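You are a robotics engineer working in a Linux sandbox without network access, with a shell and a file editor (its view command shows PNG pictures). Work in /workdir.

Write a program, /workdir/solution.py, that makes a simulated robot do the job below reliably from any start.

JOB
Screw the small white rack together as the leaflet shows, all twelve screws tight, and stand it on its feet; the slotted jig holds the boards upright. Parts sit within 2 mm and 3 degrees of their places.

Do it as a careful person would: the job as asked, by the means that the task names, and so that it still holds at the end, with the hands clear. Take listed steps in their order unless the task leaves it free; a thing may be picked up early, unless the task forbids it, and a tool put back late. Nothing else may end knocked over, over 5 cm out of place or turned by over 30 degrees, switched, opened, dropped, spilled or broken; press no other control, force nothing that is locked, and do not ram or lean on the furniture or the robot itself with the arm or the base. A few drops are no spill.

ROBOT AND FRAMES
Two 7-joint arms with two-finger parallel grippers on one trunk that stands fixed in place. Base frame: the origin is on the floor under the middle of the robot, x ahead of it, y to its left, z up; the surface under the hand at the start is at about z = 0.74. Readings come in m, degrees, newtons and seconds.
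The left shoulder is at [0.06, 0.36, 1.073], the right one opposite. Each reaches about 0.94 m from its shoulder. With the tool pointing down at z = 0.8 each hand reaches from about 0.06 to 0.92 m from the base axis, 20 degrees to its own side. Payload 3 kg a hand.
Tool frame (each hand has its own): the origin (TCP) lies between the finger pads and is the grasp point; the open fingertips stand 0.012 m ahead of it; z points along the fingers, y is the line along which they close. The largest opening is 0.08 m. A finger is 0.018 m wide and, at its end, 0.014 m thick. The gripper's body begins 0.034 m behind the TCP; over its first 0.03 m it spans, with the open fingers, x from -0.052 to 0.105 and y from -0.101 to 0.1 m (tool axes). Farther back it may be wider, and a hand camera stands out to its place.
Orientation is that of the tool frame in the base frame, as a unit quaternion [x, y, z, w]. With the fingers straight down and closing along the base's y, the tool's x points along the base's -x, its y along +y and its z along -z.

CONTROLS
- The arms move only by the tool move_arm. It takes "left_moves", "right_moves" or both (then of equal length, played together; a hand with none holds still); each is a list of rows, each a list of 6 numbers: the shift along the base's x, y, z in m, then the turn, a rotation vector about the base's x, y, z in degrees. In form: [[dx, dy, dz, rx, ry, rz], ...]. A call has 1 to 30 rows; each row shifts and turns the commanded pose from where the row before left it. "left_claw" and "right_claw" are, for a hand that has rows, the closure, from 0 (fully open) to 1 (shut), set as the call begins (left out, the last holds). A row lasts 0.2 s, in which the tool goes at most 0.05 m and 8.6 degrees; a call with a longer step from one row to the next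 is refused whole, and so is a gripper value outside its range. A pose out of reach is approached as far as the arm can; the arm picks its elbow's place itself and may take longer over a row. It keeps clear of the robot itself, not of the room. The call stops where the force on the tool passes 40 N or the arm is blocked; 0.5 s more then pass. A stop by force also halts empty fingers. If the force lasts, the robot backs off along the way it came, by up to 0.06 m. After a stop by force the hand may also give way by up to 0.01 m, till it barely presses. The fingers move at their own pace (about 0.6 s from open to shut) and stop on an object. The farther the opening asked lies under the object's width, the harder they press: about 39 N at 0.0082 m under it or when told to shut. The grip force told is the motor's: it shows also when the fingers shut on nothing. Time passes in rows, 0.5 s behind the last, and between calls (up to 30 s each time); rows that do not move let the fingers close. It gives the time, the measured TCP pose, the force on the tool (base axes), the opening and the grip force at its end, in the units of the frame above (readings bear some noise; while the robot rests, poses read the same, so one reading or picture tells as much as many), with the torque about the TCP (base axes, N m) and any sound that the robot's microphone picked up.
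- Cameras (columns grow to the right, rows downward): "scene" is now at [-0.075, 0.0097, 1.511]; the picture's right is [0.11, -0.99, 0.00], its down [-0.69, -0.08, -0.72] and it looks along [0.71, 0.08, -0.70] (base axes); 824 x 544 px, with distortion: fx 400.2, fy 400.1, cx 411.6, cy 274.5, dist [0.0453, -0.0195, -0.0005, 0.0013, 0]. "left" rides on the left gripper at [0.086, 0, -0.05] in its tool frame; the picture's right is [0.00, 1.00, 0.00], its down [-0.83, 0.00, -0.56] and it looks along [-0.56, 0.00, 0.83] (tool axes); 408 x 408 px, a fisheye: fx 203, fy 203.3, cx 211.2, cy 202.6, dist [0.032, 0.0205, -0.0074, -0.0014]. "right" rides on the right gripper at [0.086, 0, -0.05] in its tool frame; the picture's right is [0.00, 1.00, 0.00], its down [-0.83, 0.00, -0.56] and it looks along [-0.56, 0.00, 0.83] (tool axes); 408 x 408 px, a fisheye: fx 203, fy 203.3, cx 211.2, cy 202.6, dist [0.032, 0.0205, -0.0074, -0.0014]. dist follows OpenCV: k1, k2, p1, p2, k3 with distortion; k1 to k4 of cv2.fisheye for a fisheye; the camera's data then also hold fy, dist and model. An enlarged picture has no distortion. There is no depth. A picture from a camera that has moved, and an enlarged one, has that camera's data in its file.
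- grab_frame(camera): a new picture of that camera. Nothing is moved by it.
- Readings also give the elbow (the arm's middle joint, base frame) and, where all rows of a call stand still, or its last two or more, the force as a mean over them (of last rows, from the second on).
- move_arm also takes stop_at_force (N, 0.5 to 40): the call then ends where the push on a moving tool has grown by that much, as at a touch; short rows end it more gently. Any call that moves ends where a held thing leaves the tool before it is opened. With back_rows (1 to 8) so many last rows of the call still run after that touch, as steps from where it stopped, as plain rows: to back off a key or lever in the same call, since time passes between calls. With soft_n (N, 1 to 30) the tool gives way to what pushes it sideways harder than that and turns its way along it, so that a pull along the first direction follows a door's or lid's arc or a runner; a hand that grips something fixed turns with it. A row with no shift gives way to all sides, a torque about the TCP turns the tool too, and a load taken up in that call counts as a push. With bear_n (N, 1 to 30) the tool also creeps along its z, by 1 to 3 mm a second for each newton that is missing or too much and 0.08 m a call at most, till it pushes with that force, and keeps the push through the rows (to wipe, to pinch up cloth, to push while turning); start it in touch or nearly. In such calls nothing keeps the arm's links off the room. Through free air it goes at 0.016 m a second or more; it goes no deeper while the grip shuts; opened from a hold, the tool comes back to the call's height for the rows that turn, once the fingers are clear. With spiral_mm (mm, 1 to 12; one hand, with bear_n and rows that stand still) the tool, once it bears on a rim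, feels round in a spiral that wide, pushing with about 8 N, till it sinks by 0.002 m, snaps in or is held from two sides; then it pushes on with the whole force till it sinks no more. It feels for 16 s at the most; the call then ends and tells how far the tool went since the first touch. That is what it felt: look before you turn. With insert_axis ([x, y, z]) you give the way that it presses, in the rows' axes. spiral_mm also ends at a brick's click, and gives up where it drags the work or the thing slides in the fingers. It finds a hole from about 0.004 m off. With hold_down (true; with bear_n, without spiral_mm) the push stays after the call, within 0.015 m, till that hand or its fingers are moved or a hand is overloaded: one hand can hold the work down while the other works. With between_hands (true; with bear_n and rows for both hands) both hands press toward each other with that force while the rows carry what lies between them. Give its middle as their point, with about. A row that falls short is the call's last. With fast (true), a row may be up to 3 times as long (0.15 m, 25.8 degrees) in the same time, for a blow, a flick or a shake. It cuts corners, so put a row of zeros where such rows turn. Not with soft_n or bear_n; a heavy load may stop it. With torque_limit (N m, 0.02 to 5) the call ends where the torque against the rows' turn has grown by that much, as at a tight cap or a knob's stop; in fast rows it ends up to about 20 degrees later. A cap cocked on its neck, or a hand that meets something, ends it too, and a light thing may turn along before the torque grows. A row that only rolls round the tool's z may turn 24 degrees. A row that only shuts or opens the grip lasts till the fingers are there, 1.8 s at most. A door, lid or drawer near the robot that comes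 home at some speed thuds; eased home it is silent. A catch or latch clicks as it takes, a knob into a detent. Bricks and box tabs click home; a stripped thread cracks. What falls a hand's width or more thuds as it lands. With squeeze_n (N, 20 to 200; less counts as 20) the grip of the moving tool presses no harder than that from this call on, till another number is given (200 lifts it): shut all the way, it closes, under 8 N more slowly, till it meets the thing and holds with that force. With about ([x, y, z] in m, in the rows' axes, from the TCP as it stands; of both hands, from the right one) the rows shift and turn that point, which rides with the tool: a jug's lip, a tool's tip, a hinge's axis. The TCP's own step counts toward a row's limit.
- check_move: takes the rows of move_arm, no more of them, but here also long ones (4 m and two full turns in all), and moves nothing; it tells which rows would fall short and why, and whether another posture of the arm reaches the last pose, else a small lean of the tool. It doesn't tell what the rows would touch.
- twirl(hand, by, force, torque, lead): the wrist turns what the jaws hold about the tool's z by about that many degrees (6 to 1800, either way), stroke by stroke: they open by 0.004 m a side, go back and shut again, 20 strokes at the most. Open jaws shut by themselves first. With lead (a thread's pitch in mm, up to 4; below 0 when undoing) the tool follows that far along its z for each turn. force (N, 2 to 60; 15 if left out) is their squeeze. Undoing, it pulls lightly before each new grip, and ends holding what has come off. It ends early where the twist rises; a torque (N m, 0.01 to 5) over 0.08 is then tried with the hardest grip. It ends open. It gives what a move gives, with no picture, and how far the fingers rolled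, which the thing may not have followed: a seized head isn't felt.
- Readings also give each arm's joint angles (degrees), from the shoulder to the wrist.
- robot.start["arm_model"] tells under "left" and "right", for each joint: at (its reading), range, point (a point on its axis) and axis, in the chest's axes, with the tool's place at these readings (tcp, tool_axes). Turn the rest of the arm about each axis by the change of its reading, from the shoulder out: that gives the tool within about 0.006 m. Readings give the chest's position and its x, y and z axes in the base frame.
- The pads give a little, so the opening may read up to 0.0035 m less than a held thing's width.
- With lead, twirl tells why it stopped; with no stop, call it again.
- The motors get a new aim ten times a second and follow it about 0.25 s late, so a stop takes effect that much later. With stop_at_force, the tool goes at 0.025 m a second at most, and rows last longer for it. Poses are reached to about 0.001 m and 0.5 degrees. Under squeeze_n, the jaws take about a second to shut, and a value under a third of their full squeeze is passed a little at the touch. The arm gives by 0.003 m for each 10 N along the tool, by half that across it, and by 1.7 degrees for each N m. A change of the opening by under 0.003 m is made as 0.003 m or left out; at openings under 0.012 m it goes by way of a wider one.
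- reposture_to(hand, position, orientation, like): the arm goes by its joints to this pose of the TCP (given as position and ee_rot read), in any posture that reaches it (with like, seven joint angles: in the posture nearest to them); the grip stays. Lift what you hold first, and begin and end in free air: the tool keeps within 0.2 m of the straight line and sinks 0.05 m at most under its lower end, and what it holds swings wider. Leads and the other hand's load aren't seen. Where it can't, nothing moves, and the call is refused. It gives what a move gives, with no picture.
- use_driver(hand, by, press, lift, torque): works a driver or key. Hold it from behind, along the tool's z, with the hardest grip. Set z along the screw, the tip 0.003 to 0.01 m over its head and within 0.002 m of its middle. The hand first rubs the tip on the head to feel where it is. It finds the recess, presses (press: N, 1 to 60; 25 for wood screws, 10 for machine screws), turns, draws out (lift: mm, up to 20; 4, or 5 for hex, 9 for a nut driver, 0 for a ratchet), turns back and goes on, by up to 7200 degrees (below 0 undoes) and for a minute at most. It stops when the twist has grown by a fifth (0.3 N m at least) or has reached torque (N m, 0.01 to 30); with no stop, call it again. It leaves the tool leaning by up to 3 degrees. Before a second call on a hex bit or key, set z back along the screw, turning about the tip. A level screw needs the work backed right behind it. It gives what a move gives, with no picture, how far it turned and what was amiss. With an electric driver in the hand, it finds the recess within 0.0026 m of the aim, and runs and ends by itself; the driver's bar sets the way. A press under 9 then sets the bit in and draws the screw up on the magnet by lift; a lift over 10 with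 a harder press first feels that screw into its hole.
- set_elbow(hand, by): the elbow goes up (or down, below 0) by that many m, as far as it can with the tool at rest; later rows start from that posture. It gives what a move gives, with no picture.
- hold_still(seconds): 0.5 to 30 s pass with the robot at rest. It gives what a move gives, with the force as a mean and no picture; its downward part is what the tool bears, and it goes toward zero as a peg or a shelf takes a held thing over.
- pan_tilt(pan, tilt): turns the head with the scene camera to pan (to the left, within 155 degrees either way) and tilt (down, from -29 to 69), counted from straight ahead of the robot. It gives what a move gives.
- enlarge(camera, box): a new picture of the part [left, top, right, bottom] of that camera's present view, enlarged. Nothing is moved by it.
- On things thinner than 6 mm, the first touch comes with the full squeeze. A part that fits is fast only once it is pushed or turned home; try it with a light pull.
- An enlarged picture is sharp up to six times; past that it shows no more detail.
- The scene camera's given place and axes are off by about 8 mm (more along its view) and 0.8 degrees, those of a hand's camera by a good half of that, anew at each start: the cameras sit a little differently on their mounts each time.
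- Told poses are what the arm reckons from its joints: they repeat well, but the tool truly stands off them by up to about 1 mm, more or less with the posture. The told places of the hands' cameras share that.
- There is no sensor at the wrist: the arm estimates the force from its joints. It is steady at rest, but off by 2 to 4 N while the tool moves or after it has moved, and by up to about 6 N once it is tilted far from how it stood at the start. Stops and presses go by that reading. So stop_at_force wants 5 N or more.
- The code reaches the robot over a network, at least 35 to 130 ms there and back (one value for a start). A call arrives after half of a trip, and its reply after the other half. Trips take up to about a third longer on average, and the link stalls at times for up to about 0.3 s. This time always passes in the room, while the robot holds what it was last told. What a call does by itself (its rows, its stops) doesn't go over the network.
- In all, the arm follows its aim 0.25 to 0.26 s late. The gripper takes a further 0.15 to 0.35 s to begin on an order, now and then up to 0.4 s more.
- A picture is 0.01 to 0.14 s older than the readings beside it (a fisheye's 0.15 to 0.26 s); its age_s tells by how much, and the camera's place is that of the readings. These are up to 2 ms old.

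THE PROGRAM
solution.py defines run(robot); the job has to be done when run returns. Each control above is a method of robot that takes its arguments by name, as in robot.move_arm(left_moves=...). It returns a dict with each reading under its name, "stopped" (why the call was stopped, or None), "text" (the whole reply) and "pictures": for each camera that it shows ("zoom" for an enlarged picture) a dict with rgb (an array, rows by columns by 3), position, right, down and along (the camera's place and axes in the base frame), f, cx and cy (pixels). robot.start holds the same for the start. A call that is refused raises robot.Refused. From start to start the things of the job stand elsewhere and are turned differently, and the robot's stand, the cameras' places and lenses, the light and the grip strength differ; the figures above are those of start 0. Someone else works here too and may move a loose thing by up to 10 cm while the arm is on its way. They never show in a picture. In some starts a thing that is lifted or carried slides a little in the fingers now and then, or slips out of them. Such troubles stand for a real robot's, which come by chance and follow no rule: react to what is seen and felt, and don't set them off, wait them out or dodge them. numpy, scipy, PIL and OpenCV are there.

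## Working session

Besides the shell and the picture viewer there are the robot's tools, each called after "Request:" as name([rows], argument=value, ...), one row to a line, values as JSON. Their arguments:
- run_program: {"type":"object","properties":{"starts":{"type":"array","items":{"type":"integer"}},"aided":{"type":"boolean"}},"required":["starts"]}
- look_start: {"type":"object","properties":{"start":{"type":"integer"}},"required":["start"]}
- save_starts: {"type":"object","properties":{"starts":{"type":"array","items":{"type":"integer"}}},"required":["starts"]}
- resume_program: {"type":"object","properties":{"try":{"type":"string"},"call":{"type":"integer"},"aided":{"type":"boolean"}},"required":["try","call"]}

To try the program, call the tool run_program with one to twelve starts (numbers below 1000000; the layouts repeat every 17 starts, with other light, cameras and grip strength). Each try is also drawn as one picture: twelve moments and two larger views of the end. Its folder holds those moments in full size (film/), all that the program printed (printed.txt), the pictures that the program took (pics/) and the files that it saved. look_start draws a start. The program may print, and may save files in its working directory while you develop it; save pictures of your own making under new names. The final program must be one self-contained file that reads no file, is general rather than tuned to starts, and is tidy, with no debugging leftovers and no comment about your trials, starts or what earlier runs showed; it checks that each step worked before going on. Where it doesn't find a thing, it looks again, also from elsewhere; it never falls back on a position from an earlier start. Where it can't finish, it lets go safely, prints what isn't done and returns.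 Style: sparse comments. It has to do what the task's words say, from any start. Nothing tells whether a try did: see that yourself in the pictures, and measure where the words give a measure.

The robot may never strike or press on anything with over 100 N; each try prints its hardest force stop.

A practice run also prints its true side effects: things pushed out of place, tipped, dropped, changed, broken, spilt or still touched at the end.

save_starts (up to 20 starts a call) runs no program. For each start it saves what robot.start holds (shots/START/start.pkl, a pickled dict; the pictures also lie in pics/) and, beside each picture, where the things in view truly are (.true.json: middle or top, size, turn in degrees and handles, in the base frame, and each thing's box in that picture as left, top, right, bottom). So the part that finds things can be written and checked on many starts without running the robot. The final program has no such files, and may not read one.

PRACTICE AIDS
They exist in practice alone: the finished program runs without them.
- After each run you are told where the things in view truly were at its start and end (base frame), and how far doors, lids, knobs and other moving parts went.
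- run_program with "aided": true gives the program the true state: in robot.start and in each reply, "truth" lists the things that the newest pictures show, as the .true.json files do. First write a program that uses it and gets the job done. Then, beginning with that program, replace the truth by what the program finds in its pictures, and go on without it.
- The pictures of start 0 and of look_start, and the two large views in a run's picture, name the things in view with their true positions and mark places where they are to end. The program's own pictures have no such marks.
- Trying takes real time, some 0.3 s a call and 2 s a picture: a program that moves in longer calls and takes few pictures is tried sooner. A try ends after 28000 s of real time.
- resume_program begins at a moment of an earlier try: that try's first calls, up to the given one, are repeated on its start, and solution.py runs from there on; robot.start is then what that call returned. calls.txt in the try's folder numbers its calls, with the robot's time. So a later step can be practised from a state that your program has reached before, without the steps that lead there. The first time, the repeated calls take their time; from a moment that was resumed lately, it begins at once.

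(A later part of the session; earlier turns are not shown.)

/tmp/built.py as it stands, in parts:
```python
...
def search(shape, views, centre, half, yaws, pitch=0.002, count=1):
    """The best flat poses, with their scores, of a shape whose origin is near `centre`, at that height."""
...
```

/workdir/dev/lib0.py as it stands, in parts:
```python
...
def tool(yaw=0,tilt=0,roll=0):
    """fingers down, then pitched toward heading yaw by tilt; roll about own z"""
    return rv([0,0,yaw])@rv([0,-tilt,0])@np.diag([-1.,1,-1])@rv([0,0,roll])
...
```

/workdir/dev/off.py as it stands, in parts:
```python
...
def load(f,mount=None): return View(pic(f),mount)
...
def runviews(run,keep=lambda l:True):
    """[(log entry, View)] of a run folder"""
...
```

```bash
cd /workdir; cat src/j_driving.py src/k_rack.py; cat dev/off.py; cat dev/b.sh; cat dev/rec.py
```

```text
# ---------------------------------------------------------------- driving screws

RECESS, BIT_RADIUS = 0.003, 0.0029
AROUND = [(0, 0), (-1, 0), (1, 0), (0, 1), (0, -1), (-1.4, 1.2), (1.4, -1.2), (1.4, 1.2), (-1.4, -1.2)]
HOLE_RIM, HEAD_RIM = (COUNTERSINK, 3, 115), (HEAD_RADIUS, 65, 180)


def rim_marks(view, disc, pose, reach, cover):
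    """Marks on a dark disc, given as its radius and the span of angles from the camera's side that are free."""
    near = heading(pose.local(view.pose.p))
    spokes = np.array([level(near + sign * angle) for angle in range(*disc[1:], 6) for sign in (-1, 1)])
    return trace(view, pose, spokes * disc[0], np.cross(Z, spokes), reach, cover, dark=True)


def find_rim(views, place, disc):
    pose, share, _ = refine(disc, views, Pose(place), FREE[:len(views) + 1], (0.003, 0.0015, 0.0006), rim_marks)
    return pose.p if share > 0.65 else None


def find_stud(views, hole):
    """Where a hole and the head of the screw in it are, as the second of two views shows them."""
    places = [find_rim([view], hole, HOLE_RIM) for view in views]
    if any(place is None for place in places):
        raise Trouble('the hole is not where it was')
    views[0].pose += places[1] - places[0]
    for height in (0.0145, 0.009, 0.003):
        head = find_rim(views, places[1] + Z * height, HEAD_RIM)
        if head is not None and np.linalg.norm((head - places[1])[:2]) < 0.0035:
            return places[1], head
    raise Trouble('no screw shows in the hole')


def find_bit(view, pose, pitch=0.0002):
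    """A point on the ray to the tip of a bit near the pose, which shows dark before the white frame."""
    side = unit(np.cross(Z, pose.local(view.pose.p)))
    points = grid(pose @ Pose(R=np.c_[side, Z, np.cross(side, Z)]), (0.011, 0.024), pitch)
    plan = cv2.GaussianBlur(view.plan(points)[..., 2], (0, 0), 1)
    y, x = np.mgrid[-15:33, -25:26] * pitch
    outside = abs(x) - np.minimum(0.0003 + 0.42 * y, BIT_RADIUS)
    score = 1.0
    for sign in (-1, 1):
        light, dark = ((sign * x >= 0) & (abs(outside - band) < 0.0006) for band in (0.0006, -0.0006))
        dark &= y > 0
        score *= np.maximum(cv2.matchTemplate(plan, np.float32(light / light.sum() - dark / dark.sum()), cv2.TM_CCORR), 0)
    _, contrast, _, (column, row) = cv2.minMaxLoc(score)
    if contrast < 0.2 ** 2:
        raise Trouble('the tip of the bit does not show')
    return points[row + 15, column + 25]


class Driller(Fitter):
    """Works the electric driver."""

    def around(self, step):
        yaw = self.driver.pose.yaw
        return [(level(yaw) * along + level(yaw + 90) * across) * step for along, across in AROUND]

    def gauge_bit(self, rung):
        """Measure where the bit's tip is in the hand: by a picture of it before a rung, and by a touch on that."""
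        arm = self.right
        hover = self.upright_over(rung, PROUD + 0.014, 0.035)
        tip, ray = hover(arm.grip.p), hover.R @ (arm.grip.p - arm.mount.p)
        self.travel(arm, hover + (rung - tip + ray * (tip - rung)[2] / ray[2]), margin=0.005, rest=2)
        view = arm.look(self.driver.pose(Boxes([(-0.012, 0.012), (-0.012, 0.012), (-0.005, 0.015)]).corners()))
        ray = view.tool.local(find_bit(view, view.tool @ arm.grip)) - arm.mount.p

        def place_tip(longer):
            axis = arm.grip.R[:, 2]
            tip = arm.mount.p + ray * ((arm.grip.p - arm.mount.p) @ axis - longer) / (ray @ axis)
            self.note('bit', arm.grip.local(tip) * 1e3)
            arm.grip = Pose(tip, spin_between(arm.grip.p, tip) @ arm.grip.R)

        place_tip(0)
        above = Pose.holding(arm.grip.p, rung + Z * 0.008, arm.aim.R)
        if not (arm.move(above + Z * 0.012, above, step=0.005, feel=True, stop_at_force=6)
                or arm.move(above - Z * 0.02, step=0.0015, feel=True, stop_at_force=6)):
            raise Trouble('the frame is not felt under the bit')
        longer = arm.exact()(arm.grip.p)[2] - rung[2]
        arm.back_off(Z * (PROUD + 0.014), step=0.015)
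        if abs(longer) > 0.012:
            raise Trouble('the frame is not felt under the bit')
        place_tip(longer)

    def look_at_stud(self, index, sides=(0.07, 0)):
        arm, views, expected = self.right, [], self.frame.pose(HOLES[index])
        hover = self.upright_over(expected, PROUD + 0.014, 0.035)
        for side in sides:
            self.travel(arm, hover - hover.R[:, 1] * side, margin=0.005, rest=2)
            views.append(arm.look(expected + STUD.grown(0.01).corners()))
        hole, head = find_stud(views, expected)
        self.note('stud', index, (hole - expected) * 1e3, (head - hole) * 1e3)
        self.frame.pose += (hole - expected) / 2
        return hole, head

    def seat_bit(self, head):
        arm = self.right
        for offset in self.around(0.0012)[:5]:
            arm.move(arm.aim + (head + offset + Z * 0.003 - self.bit()), step=0.008, rest=2)
            self.aim_bit(head + offset + Z * 0.003)
            arm.move(arm.aim - Z * 0.006, step=0.002, rest=5, bear_n=5, **DOWN)
            depth = head[2] - self.bit()[2]
            self.note('seat', (self.bit() - head) * 1e3, arm.force)
            if RECESS / 2 < depth < RECESS + 0.003:
                return
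            arm.back_off(Z * (depth + 0.003), step=0.003)
            if depth > RECESS:
                break
        arm.move(arm.aim + Z * 0.012)
        raise Trouble('the bit does not find the recess')

    def start_screw(self, pilot):
        """Hang a screw that stands beside its pilot hole over it by the bit's magnet, and press till it bites."""
        arm, start = self.right, self.bit()[2]
        for offset in self.around(0.0013):
            arm.back_off(Z * 0.004, step=0.002, rest=2)
            self.aim_bit(np.r_[pilot[:2], start + 0.001] + offset)
            arm.move(arm.aim - Z * 0.002, arm.aim - Z * 0.004 - level(self.driver.pose.yaw) * 0.001, step=0.001)
            arm.move(rest=10, bear_n=12, **DOWN)
            self.note('pressed', (self.bit() - pilot) * 1e3, arm.force)
            if self.bit()[2] < start - 0.002:
                return
        arm.back_off(Z * 0.008, step=0.002)
        raise Trouble('the screw does not bite')

    def run_driver(self, depth):
        """Press on the seated driver, which starts it, till it stalls; gives the height of its tip then."""
        arm = self.right
        arm.move(arm.aim - Z * depth, step=0.0006, bear_n=24, **DOWN)
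        for _ in range(8):
            last = self.bit()[2]
            arm.move(rest=8, bear_n=28, **DOWN)
            self.note('run', (self.bit()[2] - self.frame.pose.p[2]) * 1e3, arm.force, arm.reading('wrist_torque'))
            if self.bit()[2] > last - 0.0003:
                break
        stalled = self.bit()[2]
        arm.back_off(Z * 0.012, step=0.004)
        arm.move(arm.aim + Z * 0.022)
        return stalled

    def drive(self, index):
        """Drive a screw till the driver stalls with its head flush."""
        self.take_driver()
        if self.frame_moved:
            self.sight(self.right, self.frame, PAST_DRIVER, FLAT)
        self.frame_moved = True
        self.gauge_bit(self.frame.pose(HOLES[index] * X))
        hole, head = self.look_at_stud(index)
        self.frame_moved, proud = False, head[2] - hole[2]
        if proud < 0.005 and index not in self.begun:
            self.loose.remove(index)
            self.used, self.counted = self.used - 1, False
            return
        self.seat_bit(head)
        if proud > PROUD - 0.0015:
            self.start_screw(hole + self.misses[index] * (not self.tight))
        self.begun.add(index)
        sunk = hole[2] - self.run_driver(min(proud, PROUD - 0.003))
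        self.frame_moved = True
        hole, head = self.look_at_stud(index, (0, 0.07))
        self.frame_moved = False
        if sunk < RECESS - 0.0015 or head[2] > hole[2] + 0.0022:
            raise Trouble('the screw does not go home')
        self.loose.remove(index)
        self.tight.append(index)

    def screw_frame(self):
        """Fix the frame that lies on the boards, from the bottom board to the top one."""
        self.begun = set()
        for _ in range(4):
            for index in sorted(range(len(HOLES)), key=lambda k: self.frame.pose(HOLES[k]) @ [0.3, 1, 0]):
                if index not in self.loose + self.tight:
                    self.persist(self.set_screw, index, tries=8)
            self.park(self.left)
            for index in sorted(self.loose):
                self.persist(self.drive, index, tries=6)
                if index not in self.tight:
                    break
            self.persist(self.return_driver)
            if len(self.tight) == len(HOLES):
                return
        raise Trouble('screws keep falling out of their holes')


# ---------------------------------------------------------------- turning the rack

RACK_GRIP = Pose((0.026 - BOARD_WIDTH / 2, 0, -0.124), attitude(0, 90, 180))
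UNDERSIDE = Pose((0, 0, -THICK - BOARD_LENGTH), spin(X * 180))
FOOT = 0.135


class Builder(Driller):
    """Turns the rack over and stands it up."""

    rack = None

    def take_rack(self, frames):
        """Grip the middle board by its near edge. The rack has the axes of its upper frame."""
        arm, top = self.left, self.frame
        if self.rack in self.things:
            arm.move(width=0.04)
            arm.back_off(-X * 0.1, step=0.015)
            top.pose = self.rack.pose
            self.things = [thing for thing in self.things if thing is not self.rack] + [self.shelves, *frames]
        self.park(self.right)
        self.sight(arm, top, FROM_ABOVE, FLAT, OPEN)
        self.shelves.pose = top.pose - Z * THICK
        if not self.jig_free:
            self.jig.pose = Pose.flat(*top.pose.p[:2], self.jig.pose.p[2], top.pose.yaw - 90)
        boards = SHELVES.solid.at(Pose(-Z * THICK))
        solid = boards + top.shape.solid
        if len(frames) > 1:
            frames[0].pose = top.pose @ UNDERSIDE @ Pose(Z * THICK)
            solid += frames[0].solid.at(top.pose.inverse())
        self.rack = rack = Thing(Shape('rack', solid, edges=boards.edges()), top.pose)

        def grip():
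            return facing(rack.pose @ Pose(R=spin(Z * 90)), 0) @ RACK_GRIP

        self.travel(arm, grip() - X * 0.1, rest=2)
        view = arm.look(rack.pose(boards.corners()))
        cover = self.others(self.shelves, *frames) + arm.hand(view.tool)
        seen, share, count = refine(rack.shape, [view], rack.pose, cover=cover)
        self.note('rack', share, count, (seen.p - rack.pose.p) * 1e3, seen.yaw - rack.pose.yaw)
        if share < 0.3 or seen.apart(rack.pose)[0] > 0.006:
            raise Trouble('the rack is not where it was')
        arm.move(grip() - X * 0.045, width=0.05)
        arm.move(grip(), step=0.005, stop_at_force=12)
        arm.take(rack, THICK)
        self.things = [thing for thing in self.things if thing not in (self.shelves, *frames)] + [rack]

    def return_jig(self):
        """Push the jig home by the rack that stands in it, and lift the rack out."""
        arm, jig, home = self.left, self.jig, self.jig_home
        if not self.jig_free:
            in_hand = jig.pose.inverse() @ arm.aim
            for short in (0.005, 0.015, 0.025, 0.035):
                goal = Pose(home.p - X * short, jig.pose.R)
                way = arm.aim.toward(goal @ in_hand, 0.02, 8)
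                if self.room(arm, way + [way[-1] + Z * 0.05], Boxes(), start=arm.joints) > 0:
                    break
            try:
                arm.move(way[-1], step=0.008)
            finally:
                jig.pose = arm.told @ in_hand.inverse()
            self.note('pushed', jig.pose.p - home.p, arm.force)
            arm.move(arm.aim - X * 0.001, arm.aim + Z * (SLOT_DEPTH + 0.02), step=0.005)
            self.note('lifted', arm.force, arm.reading('wrist_torque'))
            self.jig_free = True

    def turn_rack(self, goal, way):
        """Roll the held rack about the fingers, the given way round, set it down at the goal and let go."""
        arm, rack = self.left, self.rack
        tool = arm.carrying(goal)
        above = tool.at_height(self.table + 0.205)
        left = wrap(spin_of(tool.R @ arm.aim.R.T)[0] - 100 * way) + 100 * way
        arm.move(arm.aim + Z * 0.02, step=0.008)
        arm.move(above.turned(spin(-X * left)), step=0.015)
        self.note('above', arm.force, arm.reading('wrist_torque'))
        arm.move(above.turned(spin(-X * left / 2)), above, turn=5)
        self.note('turned', arm.force, arm.reading('wrist_torque'), arm.joints)
        arm.move(tool + Z * 0.012, step=0.012)
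        self.note('down', arm.move(tool - Z * 0.002, step=0.002, feel=True, stop_at_force=16), (arm.told.p - tool.p) * 1e3, arm.force)
        if arm.told.p[2] > tool.p[2] + 0.008:
            arm.back_off(Z * 0.02, step=0.008)
            raise Trouble('the rack does not come down on the table')
        arm.release(0.04)
        arm.back_off(-X * 0.1, step=0.015)
        rack.pose = goal

    def flip_rack(self):
        """Lay the rack on its first frame, with the boards' free ends up."""
        first, arm = self.frames[0], self.left
        if not arm.held:
            self.take_rack([first])
        rack = self.rack
        self.return_jig()
        x, y, _ = self.work_place.p
        self.turn_rack(Pose((x - 0.005, y + 0.02, self.table), spin(X * 180) @ spin(Z * 90)), 1)
        first.pose, self.shelves.pose = rack.pose, rack.pose @ UNDERSIDE
        self.things = [thing for thing in self.things if thing is not rack] + [first, self.shelves]

    def stand_rack(self):
        if not self.left.held:
            self.take_rack(self.frames)
        x, y, _ = self.work_place.p
        self.turn_rack(Pose((x + 0.005, y + 0.1, self.table + FOOT), spin(-X * 90) @ spin(-Z * 90)), -1)

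    def check_rack(self):
        rack = self.rack
        self.clear_view()
        shape = Shape('rack', rack.shape.solid, edges=rack.shape.solid.edges())
        pose, share, count = refine(shape, [self.scene(rack.corners())], rack.pose, reaches=(0.01, 0.005, 0.003))
        self.note('standing', share, count, (pose.p - rack.pose.p) * 1e3)
        if share < 0.4:
            raise Trouble('the rack is not seen on its feet')

    def let_go(self, arm):
        """Put down what the hand holds and take it away."""
        if arm.held is self.driver:
            with contextlib.suppress(Trouble):
                self.return_driver()
        if arm.held:
            arm.move(arm.aim - Z * (arm.held.corners(0.005)[:, 2].max() - self.table), step=0.005, feel=True, stop_at_force=12)
            arm.release(min(arm.width + 0.02, OPEN))
            arm.back_off(-arm.aim.R[:, 2] * 0.06, step=0.015)
        self.park(arm)

    def steps(self):
        """The job's steps, each with the number of tries that it gets."""
        return [('find the parts', self.calibrate_cameras, 2),
                ('find the parts', self.take_stock, 3),
                ('clear the work place', self.clear_work_place, 4),
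                ('clear the work place', self.gather_screws, 10),
                ('fetch the jig', self.fetch_jig, 4),
                ('lay out the screws', self.gather_screws, 12),
                ('stand the boards in the jig', self.stand_boards, 1),
                ('lay the first frame on them', lambda: self.lay_frame(self.frames[0]), 4),
                ('screw it down', self.screw_frame, 1),
                ('turn the rack over and put the jig back', self.flip_rack, 4),
                ('lay the second frame on the boards', lambda: self.lay_frame(self.frames[1]), 4),
                ('screw that down', self.screw_frame, 1),
                ('stand the rack on its feet', self.stand_rack, 4),
                ('see that it stands', self.check_rack, 2)]


def run(robot):
    builder = Builder(robot)
    steps = builder.steps()
    for number, (_, step, tries) in enumerate(steps):
        try:
            builder.persist(step, tries=tries)
        except Exception as trouble:
            for arm in (builder.right, builder.left):
                    builder.let_go(arm)
            print(f'Stopped: {trouble}. Not done:', '; '.join(dict.fromkeys(name for name, *_ in steps[number:])))
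            return
    print('The rack is screwed together and stands on its feet.')
import sys,glob,json,pickle,time,os
src=''.join(open(f).read() for f in sorted(glob.glob('/workdir/src/[a-y]_*.py')))
open('/tmp/built.py','w').write(src); exec(compile(src,'/tmp/built.py','exec'))
np.set_printoptions(precision=4,suppress=True,linewidth=170)
def pic(f):
    z=json.load(open(f[:-4]+'.json')); z['rgb']=cv2.imread(f)[:,:,::-1].copy(); return z
def load(f,mount=None): return View(pic(f),mount)
def bgr(log,gain=1): return np.clip((np.exp(log)-12)*gain,0,255).astype(np.uint8)[:,:,::-1].copy()
def tile(ims,cols,out='/tmp/a.png',sc=1):
    ims=[cv2.cvtColor(i,cv2.COLOR_GRAY2BGR) if i.ndim==2 else i for i in ims]
    if sc!=1: ims=[cv2.resize(i,None,fx=sc,fy=sc,interpolation=cv2.INTER_AREA if sc<1 else cv2.INTER_CUBIC) for i in ims]
    H=max(i.shape[0] for i in ims); W=max(i.shape[1] for i in ims); M=np.zeros((-(-len(ims)//cols)*H,cols*W,3),np.uint8)
    for k,i in enumerate(ims): M[k//cols*H:k//cols*H+i.shape[0],k%cols*W:k%cols*W+i.shape[1]]=i
    cv2.imwrite(out,M)
def truth(layout):
    T={}
    for c in('scene','left','right'):
        for t in json.load(open(f'/workdir/shots/{layout}/pics/000_{c}.true.json'))['things']: T[(t['name'],tuple(t['centre']))]=t
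    return list(T.values())
def draw(im,v,segs,col=(0,255,0)):
    for s in segs:
        a,b=v.project(np.array(s[:2]))*8
        if max(abs(a).max(),abs(b).max())<1e6: cv2.line(im,tuple(int(x) for x in a),tuple(int(x) for x in b),col,1,cv2.LINE_AA,3)
    return im
exec(open('/workdir/dev/rec.py').read())
class _Dummy:
    start={}; Refused=Exception
def ck(f): return restore(_Dummy(),open(f,'rb').read())
def runviews(run,keep=lambda l:True):
    """[(log entry, View)] of a run folder"""
    L=pickle.load(open(f'{run}/log.pkl','rb')); fs=sorted(glob.glob(f'{run}/pics/*zoom.png'),key=lambda f:int(os.path.basename(f).split('_')[0]))
    fs=fs[-len(L):] if len(fs)>len(L) else fs; out=[]
    for l,f in zip(L,fs):
        if not keep(l): continue
        if l['cam']=='scene': v=load(f); v.pose=v.pose@Pose(**l['mount'])
        else: v=load(f,Pose(**l['mount']))
        l['file']=f; out.append((l,v))
    return out
#!/bin/bash
# b.sh [checkpoint.pkl] <<< code : all src + dev helpers + CK + stdin -> solution.py
cd /workdir; { cat src/[a-y]_*.py dev/rec.py; if [ -n "$1" ]; then python -c "import base64,zlib,sys;print('CK=zlib.decompress(base64.b64decode(%r))'%base64.b64encode(zlib.compress(open('$1','rb').read())).decode())"; fi; cat -; } > solution.py; python -m py_compile solution.py

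import pickle,time,io,sys,types,base64,zlib,traceback
np.set_printoptions(precision=4,suppress=True,linewidth=170)
class Recorder:
    """dev only: keeps pictures, with tags, and truth"""
    def __init__(s,robot,n=0): s.r=robot; s.start=robot.start; s.Refused=robot.Refused; s.log=[]; s.tag=''; s.truth=[]; s.n=n; s.job=None
    def __getattr__(s,name):
        def f(**k):
            s.n+=1
            r=getattr(s.r,name)(**k)
            if 'truth' in r: s.truth=r['truth']
            s.last=r
            if name=='enlarge' and s.job is not None:
                j=s.job; s.log.append(dict(tag=s.tag,cam=k['camera'],n=s.n,truth=r.get('truth'),t=j.state['t'],
                    mount=(j.scene_fix if k['camera']=='scene' else getattr(j,k['camera']).mount).__dict__,
                    things=[(t.shape.name,t.pose.p,t.pose.R) for t in j.things],width={a.side:a.width for a in(j.left,j.right)}))
            return r
        return f
def _named():
    d={k:v for k,v in globals().items() if isinstance(v,(type,Shape)) and not k.startswith('_') and (isinstance(v,Shape) or v.__module__==Pose.__module__)}
    d.update({'FRAMES0':FRAMES[0],'FRAMES1':FRAMES[1]}); return d
class _P(pickle.Pickler):
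    def persistent_id(s,o):
        if isinstance(o,Recorder): return 'rec'
        return s.ids.get(id(o))
def checkpoint(job,name):
    f=io.BytesIO(); p=_P(f,2); p.ids={id(v):k for k,v in _named().items()}
    state,lens=job.state,job.lens
    job.state={k:v for k,v in state.items() if k!='pictures'}
    job.lens={c:{k:(v.shape if k=='rgb' else v) for k,v in l.items()} for c,l in lens.items()}
    p.dump((job.robot.n,job)); job.state,job.lens=state,lens
    open(f'ck_{name}.pkl','wb').write(f.getvalue()); job.note('CK',name); savelog(job)
def savelog(job): pickle.dump(job.robot.log,open('log.pkl','wb'))
def restore(robot,data):
    rec=Recorder(robot); d=_named()
    class U(pickle.Unpickler):
        def persistent_load(s,k): return rec if k=='rec' else d[k]
    rec.n,job=U(io.BytesIO(data)).load(); rec.job=job
    for l in job.lens.values(): l['rgb']=np.zeros(l['rgb'],np.uint8)
    return job
def fresh(robot,cls):
    rec=Recorder(robot); rec.job=cls(rec); return rec.job
def tru(job,word):
    for t in job.robot.truth:
        if word in t['name'] and 'size' in t: print('   T',t['name'],t['centre'],t['yaw'],t['tilt'])
def guarded(job,f):
    try: f()
    except Exception: traceback.print_exc(limit=-4,file=sys.stdout)
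    savelog(job)
def trn(job,word,near,r=0.03):
    for t in job.robot.truth:
        if word in t['name'] and 'size' in t and np.linalg.norm(np.array(t['centre'])-near)<r: print('   T',t['name'],t['centre'],'tilt',t['tilt'])
def _note(self,*words):
    with open('notes.txt','a') as f: print(f'{self.state["t"]:6.1f} #{self.robot.n}',*words,file=f)
Bench.note=_note
```

```bash
cd /workdir; ls runs | tail -15; for d in runs/05*; do echo "== $d"; ls $d | tr '\n' ' '; echo; done 2>/dev/null | head -30; cat /tmp/n.sh; cat /tmp/b1.py /tmp/b2.py
```

```text
049_start64
049_start66
049_start67
050_start51
050_start52
050_start53
050_start55
050_start57
050_start58
050_start59
050_start60
050_start63
050_start64
050_start65
050_start66
== runs/050_start51
calls.txt ck_1.pkl ck_10.pkl ck_11.pkl ck_2.pkl ck_3.pkl ck_4.pkl ck_5.pkl ck_6.pkl ck_7.pkl ck_8.pkl ck_9.pkl film film.png log.pkl notes.txt pics printed.txt solution.py 
== runs/050_start52
calls.txt ck_1.pkl ck_10.pkl ck_11.pkl ck_2.pkl ck_3.pkl ck_4.pkl ck_5.pkl ck_6.pkl ck_7.pkl ck_8.pkl ck_9.pkl film film.png log.pkl notes.txt pics printed.txt solution.py 
== runs/050_start53
calls.txt ck_1.pkl ck_10.pkl ck_11.pkl ck_2.pkl ck_3.pkl ck_4.pkl ck_5.pkl ck_6.pkl ck_7.pkl ck_8.pkl ck_9.pkl film film.png log.pkl notes.txt pics printed.txt solution.py 
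== runs/050_start55
calls.txt ck_1.pkl ck_10.pkl ck_11.pkl ck_2.pkl ck_3.pkl ck_4.pkl ck_5.pkl ck_6.pkl ck_7.pkl ck_8.pkl ck_9.pkl film film.png log.pkl notes.txt pics printed.txt solution.py 
== runs/050_start57
calls.txt ck_1.pkl ck_10.pkl ck_11.pkl ck_12.pkl ck_13.pkl ck_14.pkl ck_2.pkl ck_3.pkl ck_4.pkl ck_5.pkl ck_6.pkl ck_7.pkl ck_8.pkl ck_9.pkl film film.png log.pkl notes.txt pics printed.txt solution.py 
== runs/050_start58
calls.txt ck_1.pkl ck_10.pkl ck_11.pkl ck_12.pkl ck_13.pkl ck_14.pkl ck_2.pkl ck_3.pkl ck_4.pkl ck_5.pkl ck_6.pkl ck_7.pkl ck_8.pkl ck_9.pkl film film.png log.pkl notes.txt pics printed.txt solution.py 
== runs/050_start59
calls.txt ck_1.pkl ck_2.pkl ck_3.pkl ck_4.pkl ck_5.pkl ck_6.pkl ck_7.pkl ck_8.pkl film film.png log.pkl notes.txt pics printed.txt solution.py 
== runs/050_start60
calls.txt ck_1.pkl ck_10.pkl ck_11.pkl ck_2.pkl ck_3.pkl ck_4.pkl ck_5.pkl ck_6.pkl ck_7.pkl ck_8.pkl ck_9.pkl film film.png log.pkl notes.txt pics printed.txt solution.py 
== runs/050_start63
calls.txt ck_1.pkl ck_2.pkl ck_3.pkl ck_4.pkl ck_5.pkl ck_6.pkl film film.png log.pkl notes.txt pics printed.txt solution.py 
== runs/050_start64
calls.txt ck_1.pkl ck_2.pkl ck_3.pkl ck_4.pkl ck_5.pkl ck_6.pkl film film.png log.pkl notes.txt pics printed.txt solution.py 
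== runs/050_start65
calls.txt ck_1.pkl ck_10.pkl ck_11.pkl ck_12.pkl ck_13.pkl ck_14.pkl ck_2.pkl ck_3.pkl ck_4.pkl ck_5.pkl ck_6.pkl ck_7.pkl ck_8.pkl ck_9.pkl film film.png log.pkl notes.txt pics printed.txt solution.py 
== runs/050_start66
calls.txt film film.png log.pkl notes.txt pics printed.txt solution.py 
#!/bin/bash
# n.sh RUN from-call to-call [width]
awk -v a=$2 -v b=$3 '{n=substr($2,2)+0; if(n>=a&&n<=b)print}' /workdir/runs/$1/notes.txt | grep -v " elbow " | sed 's/np.float64//g; s/stopped in row \([0-9]*\).*as was asked[^[]*/STOP\1 /' | cut -c1-${4:-170}
exec(open('/workdir/dev/off.py').read())
# board-in-hand fits vs truth
for run in sorted(glob.glob('/workdir/runs/050_*')):
    try: V=runviews(run)
    except Exception as e: print(run,e); continue
    V=[(l,v) for l,v in V if l['tag']=='s6' and l['cam']=='left' and 0.008<l['width']['left']<0.016]
    notes=[x for x in open(run+'/notes.txt') if ' edges board ' in x]
    out=[]
    for (l,v),(l2,v2) in zip(V,V[1:]):
        ns=[x for x in notes if f"#{l2['n']} " in x]
        if l2['n']!=l['n']+1 or not ns: continue
        best=max(ns,key=lambda x:int(x.split()[4]))
        p=np.array(best.split('[')[1].split(']')[0].split(),float)
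        T=[np.array(t['centre']) for t in l['truth']+l2['truth'] if 'shelf board'==t['name'][-11:] and 'size' in t]
        t=min(T,key=lambda c:np.linalg.norm(c-p)) if T else p*np.nan
        pr=min([q for n,q,R in l['things'] if n=='board'],key=lambda c:np.linalg.norm(c-p))
        out.append(f"#{l['n']} z{p[2]:.3f} fit{((p-t)*1e3).round().astype(int).tolist()} pri{((pr-t)*1e3).round().astype(int).tolist()}")
    print(run[-2:],' | '.join(out[:9]))
exec(open('/workdir/dev/off.py').read())
run='/workdir/runs/050_start63'
V={l['n']:(l,v) for l,v in runviews(run) if l['n'] in (323,324)}
l=V[323][0]; views=[V[323][1],V[324][1]]
p,R=[(q,R) for n,q,R in l['things'] if n=='board'][1]
pose=Pose(p,R); cover=(HAND+fingers(0.012)).at(views[0].tool)
ims=[]
for v in views:
    im=v.rgb[:,:,::-1].copy(); print(im.shape)
    m=edge_marks(v,BOARD,pose,0.006,cover)
    for P,px,ac,w in zip(*m):
        a=v.project(pose(P)); cv2.circle(im,tuple(int(x) for x in a),2,(0,255,0),-1); cv2.circle(im,tuple(int(x) for x in px),2,(0,0,int(255*w)),-1)
    ims.append(im)
tile(ims,2,sc=1.7)
for r in [(0.006,),(0.006,0.003),(0.006,0.003,0.0015,0.001),(0.003,0.0015,0.001)]:
    f,s,c=refine(BOARD,views,pose,FREE[[0,1,2,4,5]],r,cover=cover); print(r,pose.local(f.p)*1e3,spin_of(pose.R.T@f.R),s,c)
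```

```bash
cd /workdir; for s in 51 52 53 55 59 60 63 64 66; do echo "== $s"; grep -E "trying again" runs/050_start$s/notes.txt | cut -c1-110 | awk '{$1="";print}' | sed 's/; trying again//' | tr '\n' '|' | cut -c1-900; echo; tail -2 runs/050_start$s/printed.txt | cut -c1-200; done
```

```text
== 51
 #150 the screw has rolled| #152 the screw has rolled| #345 the board does not go into its slot| #465 the first frame slipped from the left hand| #508 the screw has rolled| #927 the screw clings to a finger| #987 the screw does not go into its hole| #1046 the screw clings to a finger| #1112 the screw is not in the fingers| #1154 the screw is not in the fingers| #1223 the screw is not in the fingers| #1376 no screw is within reach|

    raise Failure(trouble) from None
<run_path>.Failure: no screw is within reach
== 52
 #189 the screw slipped from the right hand| #865 stopped in row 3 (left hand): the arm was blocked (forearm on something outside); the commanded po| #1032 the screw clings to a finger| #1113 the right arm fell short by 13 mm, 1 degrees| #1116 the right arm fell short by 13 mm, 1 degrees| #1179 the screw does not go into its hole| #1241 the screw does not go into its hole| #1294 the screw is not in the fingers| #1469 no screw is within reach|

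    raise Failure(trouble) from None
<run_path>.Failure: no screw is within reach
== 53
 #153 the screw has rolled| #192 the screw has rolled| #200 the fingers missed the screw| #343 the screw slipped from the right hand| #384 the fingers missed the screw| #558 the screw is not where it was| #1221 the screw is not where it was| #1425 the screw is not where it was| #1545 the screw is not where it was| #1921 the fingers missed the screw| #1954 no screw is within reach| #1986 no screw is within reach| #2003 no screw is within reach|

    raise Failure(trouble) from None
<run_path>.Failure: the screw has rolled
== 55
 #209 the right arm fell short by 15 mm, 1 degrees| #266 the screw is not where it was| #550 the screw clings to a finger| #954 the screw has rolled| #1124 the fingers missed the screw| #1144 the screw is not where it was| #1246 no screw is within reach| #1282 no screw is within reach| #1300 the screw is not where it was| #1341 no screw is within reach| #1379 no screw is within reach|

    raise Failure(trouble) from None
<run_path>.Failure: the screw is not where it was
== 59
 #281 the fingers missed the screw| #683 the screw has rolled| #710 the screw clings to a finger| #758 the right arm fell short by 13 mm, 1 degrees| #761 the right arm fell short by 14 mm, 1 degrees| #825 the screw is not in the fingers| #872 the right arm fell short by 12 mm, 1 degrees| #918 the right arm fell short by 14 mm, 1 degrees|

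    raise Failure(trouble) from None
<run_path>.Failure: the right arm fell short by 15 mm, 1 degrees
== 60
 #787 the bit does not find the recess| #1006 the screw is not where it was| #1195 the hole is not where it was| #1239 the bit does not find the recess| #1244 the frame is not felt under the bit| #1268 the driver does not go into its stand| #1278 the driver does not go into its stand| #1288 the driver does not go into its stand|

    raise Failure(trouble) from None
<run_path>.Failure: the driver does not go into its stand
== 63
 #190 the screw has rolled| #372 the board does not go into its slot| #419 the left arm fell short by 13 mm, 2 degrees| #420 the left arm fell short by 12 mm, 1 degrees|

    raise Failure(trouble) from None
<run_path>.Failure: the left arm fell short by 12 mm, 1 degrees
== 64
 #170 the fingers missed the screw| #325 the board does not go into its slot| #371 the board slipped from the left hand| #427 cannot find the board again| #436 the board is not where it was| #461 cannot find the board again|

    raise Failure(trouble) from None
<run_path>.Failure: the board is not where it was
== 66
 #59 the views of the frame disagree| #83 the views of the frame disagree| #108 the views of the frame disagree| #131 the views of the frame disagree| #154 the views of the frame disagree|

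    raise Failure(trouble) from None
<run_path>.Failure: the views of the frame disagree
```

```bash
cd /workdir; python - <<'E'
import glob,re,collections,numpy as np
D=collections.defaultdict(list); W=[]
for f in glob.glob('runs/05*/notes.txt')+glob.glob('runs/049*/notes.txt'):
    for l in open(f):
        m=re.search(r' edges (.*?) (\d+) ([\d.]+) \[',l)
        if m: D[m[1]].append((int(m[2]),float(m[3])))
        m=re.search(r' width ([\d.e-]+)',l)
        if m: W.append(float(m[1]))
for k,v in D.items():
    v=np.array(v); print(k,len(v),'share hist',np.histogram(v[:,1],np.arange(0,1.05,0.1))[0],'count pct',np.percentile(v[:,0],[5,50,95]))
print(np.histogram(np.array(W)*1e3,[-1,0.1,0.3,0.6,1,1.5,2,2.3,2.6,3,3.5,4.5,5,5.5,6,6.3,7,8,9,12,30]))
E
/tmp/n.sh 050_start60 690 800 150 | head -70
```

```text
holder 329 share hist [  0   0   0   0   1  22 108  65 132   1] count pct [ 180.   214.  1807.6]
jig 248 share hist [ 2 22 37  9 44 41 10 14 15 54] count pct [ 60.7 201.  404. ]
board 509 share hist [  6  12  28  28  30  46  42  51  91 175] count pct [ 21.4  89.  133. ]
boards 31 share hist [ 0  0  0  0  0  7 10 10  4  0] count pct [133.5 171.  228.5]
second frame 3 share hist [0 0 0 0 0 0 0 0 0 3] count pct [220.9 238.  330.7]
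(array([ 17,   0,   0,   3,   0,   0,   0,   3,  24,   3,   0,   0,   0,
        11,  58, 247,   1,   1,   1,   9]), array([-1. ,  0.1,  0.3,  0.6,  1. ,  1.5,  2. ,  2.3,  2.6,  3. ,  3.5,
        4.5,  5. ,  5.5,  6. ,  6.3,  7. ,  8. ,  9. , 12. , 30. ]))
 979.6 #695 seat [-0.6686  0.2904  0.292 ] [-1.2 -0.1 -0.1]
 986.8 #702 seat [-1.781  -1.1834 -2.0788] [-0.6 -1.3  1.1]
 994.1 #704 run -2.974227009630015 [-1.3 -3.6 24.4] [-0.45, 0.12, 0.62]
 996.3 #705 run -3.269862943712898 [-0.9 -2.9 25.2] [-0.49, 0.05, 0.64]
1002.9 #712 stud 3 [-0.8231 -0.2783  0.    ] [-0.0521 -0.1798  0.3323]
1005.0 #714 bit [-0.2459 -0.7871  0.    ]
1011.3 #718 bit [-0.1863  0.0093  0.36  ]
1014.3 #722 stud 4 [-0.6801 -0.1361  0.    ] [ 0.6078 -0.9327 12.7387]
1021.1 #728 seat [-0.0728 -0.177   0.1833] [-1.8 -0.2  0. ]
1028.2 #735 seat [-0.7547 -0.4047 -1.692 ] [-0.4 -0.4  0.2]
1035.4 #737 run -2.441885447092007 [-2.7 -1.9 23.6] [-0.31, -0.04, 0.57]
1037.7 #738 run -2.5420819365944425 [-2.6 -2.5 25.4] [-0.3, -0.07, 0.66]
1044.1 #745 stud 4 [0.4809 0.6507 0.    ] [ 0.0722 -0.0924  0.0106]
1046.0 #747 bit [-0.0937  0.2047 -0.    ]
1052.1 #751 bit [-0.1663  0.0083  0.3204]
1055.1 #755 stud 5 [-0.0616  0.3195  0.    ] [ 0.1102  0.8029 12.5204]
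1059.3 #758 seat [-0.2458 -0.0504  0.9401] [-0.5  0.5 -0.2]
1066.4 #765 seat [-1.1552 -0.5853  0.8112] [-1.5 -0.9  0.7]
1072.4 #771 seat [-0.4919 -1.1196  0.1184] [-0.7 -2.   0.6]
1079.7 #778 seat [-0.6769  1.4321  0.9781] [-2.  -1.6  0.6]
1086.8 #785 seat [-0.6032 -1.2032 -1.4922] [-1.8 -1.5  0.8]
1088.6 #787 the bit does not find the recess; trying again
1089.9 #789 bit [ 0.0743 -0.6051  0.    ]
1096.1 #793 bit [ 0.2678 -0.0134 -0.515 ]
1099.1 #797 stud 5 [0.1197 0.2634 0.    ] [ 0.4402  0.0169 12.4813]
```

```bash
cd /workdir; cat > /tmp/j1.py <<'E'
import glob,re,pickle,numpy as np
for run in sorted(glob.glob('/workdir/runs/050*')):
    L=pickle.load(open(run+'/log.pkl','rb')); out=[]
    for l in open(run+'/notes.txt'):
        m=re.search(r'#(\d+) edges jig (\d+) ([\d.]+) \[(.*?)\]',l)
        if not m: continue
        n=int(m[1]); p=np.array(m[4].split(),float)
        e=[x for x in L if x['n']<=n and x['truth']][-3:]
        T=[t for x in e for t in x['truth'] if 'jig' in t['name'] and 'size' in t]
        d=np.linalg.norm(np.array(T[-1]['centre'])[:2]-p[:2])*1e3 if T else np.nan
        out.append(f"{e[-1]['tag']}:{m[3]}/{d:.0f}")
    print(run[-2:],' '.join(out))
E
python /tmp/j1.py
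```

```text
51 s4:0.89/2 s4:0.21/36 s4:0.37/5 s4:0.16/99 s4:0.26/98 s4:0.9/1 s4:0.53/17 s6:0.58/17 s6:0.75/1 s6:0.4/98 s6:0.59/101 s6:0.97/1 s6:0.96/2 s6:0.83/2
52 s4:0.96/2 s4:0.96/2 s6:0.96/1 s6:0.94/2 s6:0.94/2
53 s4:0.89/1 s4:0.91/1 s6:0.92/1 s6:0.96/0 s6:0.97/1
55 s4:0.97/2 s4:0.96/2 s6:0.96/2 s6:0.92/2 s6:0.91/2
57 s4:0.91/2 s4:0.37/3 s4:0.38/2 s4:0.26/102 s4:0.21/99 s4:0.94/1 s4:0.96/2 s6:0.91/2 s6:0.94/2 s6:0.9/2
58 s4:0.88/2 s4:0.97/1 s6:0.97/1 s6:0.96/2 s6:0.91/2
59 s4:0.94/2 s4:0.91/2 s6:0.9/2 s6:0.95/2 s6:0.92/2
60 s4:0.92/1 s4:0.96/1 s6:0.94/1 s6:0.95/1 s6:0.92/1
63 s4:0.92/1 s4:0.96/2 s6:0.84/2 s6:0.96/2 s6:0.98/2 s6:0.68/1 s6:0.45/100 s6:0.43/99 s6:0.96/1
64 s4:0.88/2 s4:0.55/15 s6:0.6/14 s6:0.73/2 s6:0.48/98 s6:0.49/101 s6:0.96/1 s6:0.94/2 s6:0.93/2 s6:0.9/2 s6:0.9/2 s6:0.83/2 s6:0.81/2
65 s4:0.95/0 s4:0.49/34 s6:0.55/33 s6:0.75/1 s6:0.49/102 s6:0.55/99 s6:0.89/1 s6:0.94/1 s6:0.97/1
66 
```

```bash
cd /workdir; cat > /tmp/b3.py <<'E'
exec(open('/workdir/dev/off.py').read())
cases=[]
for run in sorted(glob.glob('/workdir/runs/050_*')):
    V=runviews(run,keep=lambda l:l['tag']=='s6' and l['cam']=='left' and 0.008<l['width']['left']<0.016)
    notes=[x for x in open(run+'/notes.txt') if ' edges board ' in x]
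    for (l,v),(l2,v2) in zip(V,V[1:]):
        ns=[x for x in notes if f"#{l2['n']} " in x]
        if l2['n']!=l['n']+1 or not ns: continue
        pr=min([(q,R) for n,q,R in l['things'] if n=='board'],key=lambda c:np.linalg.norm(c[0]-v.tool.p))
        T=[t for t in l['truth']+l2['truth'] if 'shelf board'==t['name'][-11:] and 'size' in t]
        t=min(T,key=lambda t:np.linalg.norm(np.array(t['centre'])-pr[0]))
        cases.append((run[-2:],l['n'],[l['file'],l2['file']],l['mount'],pr,t,l['things']))
pickle.dump(cases,open('/tmp/bcases.pkl','wb')); print(len(cases)); print(cases[0][5]); print(cases[-1][5])
E
python /tmp/b3.py; python /tmp/b2.py
```

```text
83
{'name': 'small shelf board', 'centre': [0.62, -0.005, 0.882], 'size': [0.17, 0.095, 0.014], 'yaw': 0.0, 'tilt': 90, 'foot_top_z': [0.792, 0.973]}
{'name': 'small shelf board', 'centre': [0.649, 0.142, 0.833], 'size': [0.17, 0.095, 0.014], 'yaw': 92.0, 'tilt': 90, 'foot_top_z': [0.748, 0.918]}
(408, 408, 3)
(408, 408, 3)
(0.006,) [-0.1421 -0.0313 -0.8082] [ 0.     -0.1266 -0.3572] 0.8235294117647058 83
(0.006, 0.003) [ 0.1065  0.0786 -0.9537] [-0.0004 -0.2185 -0.2561] 0.9552238805970149 100
(0.006, 0.003, 0.0015, 0.001) [ 0.1609  0.1159 -0.8739] [-0.0003 -0.1415 -0.2254] 0.8208955223880597 89
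(0.003, 0.0015, 0.001) [ 0.1699  0.1176 -0.8708] [ 0.     -0.1372 -0.2332] 0.8134328358208955 88
```

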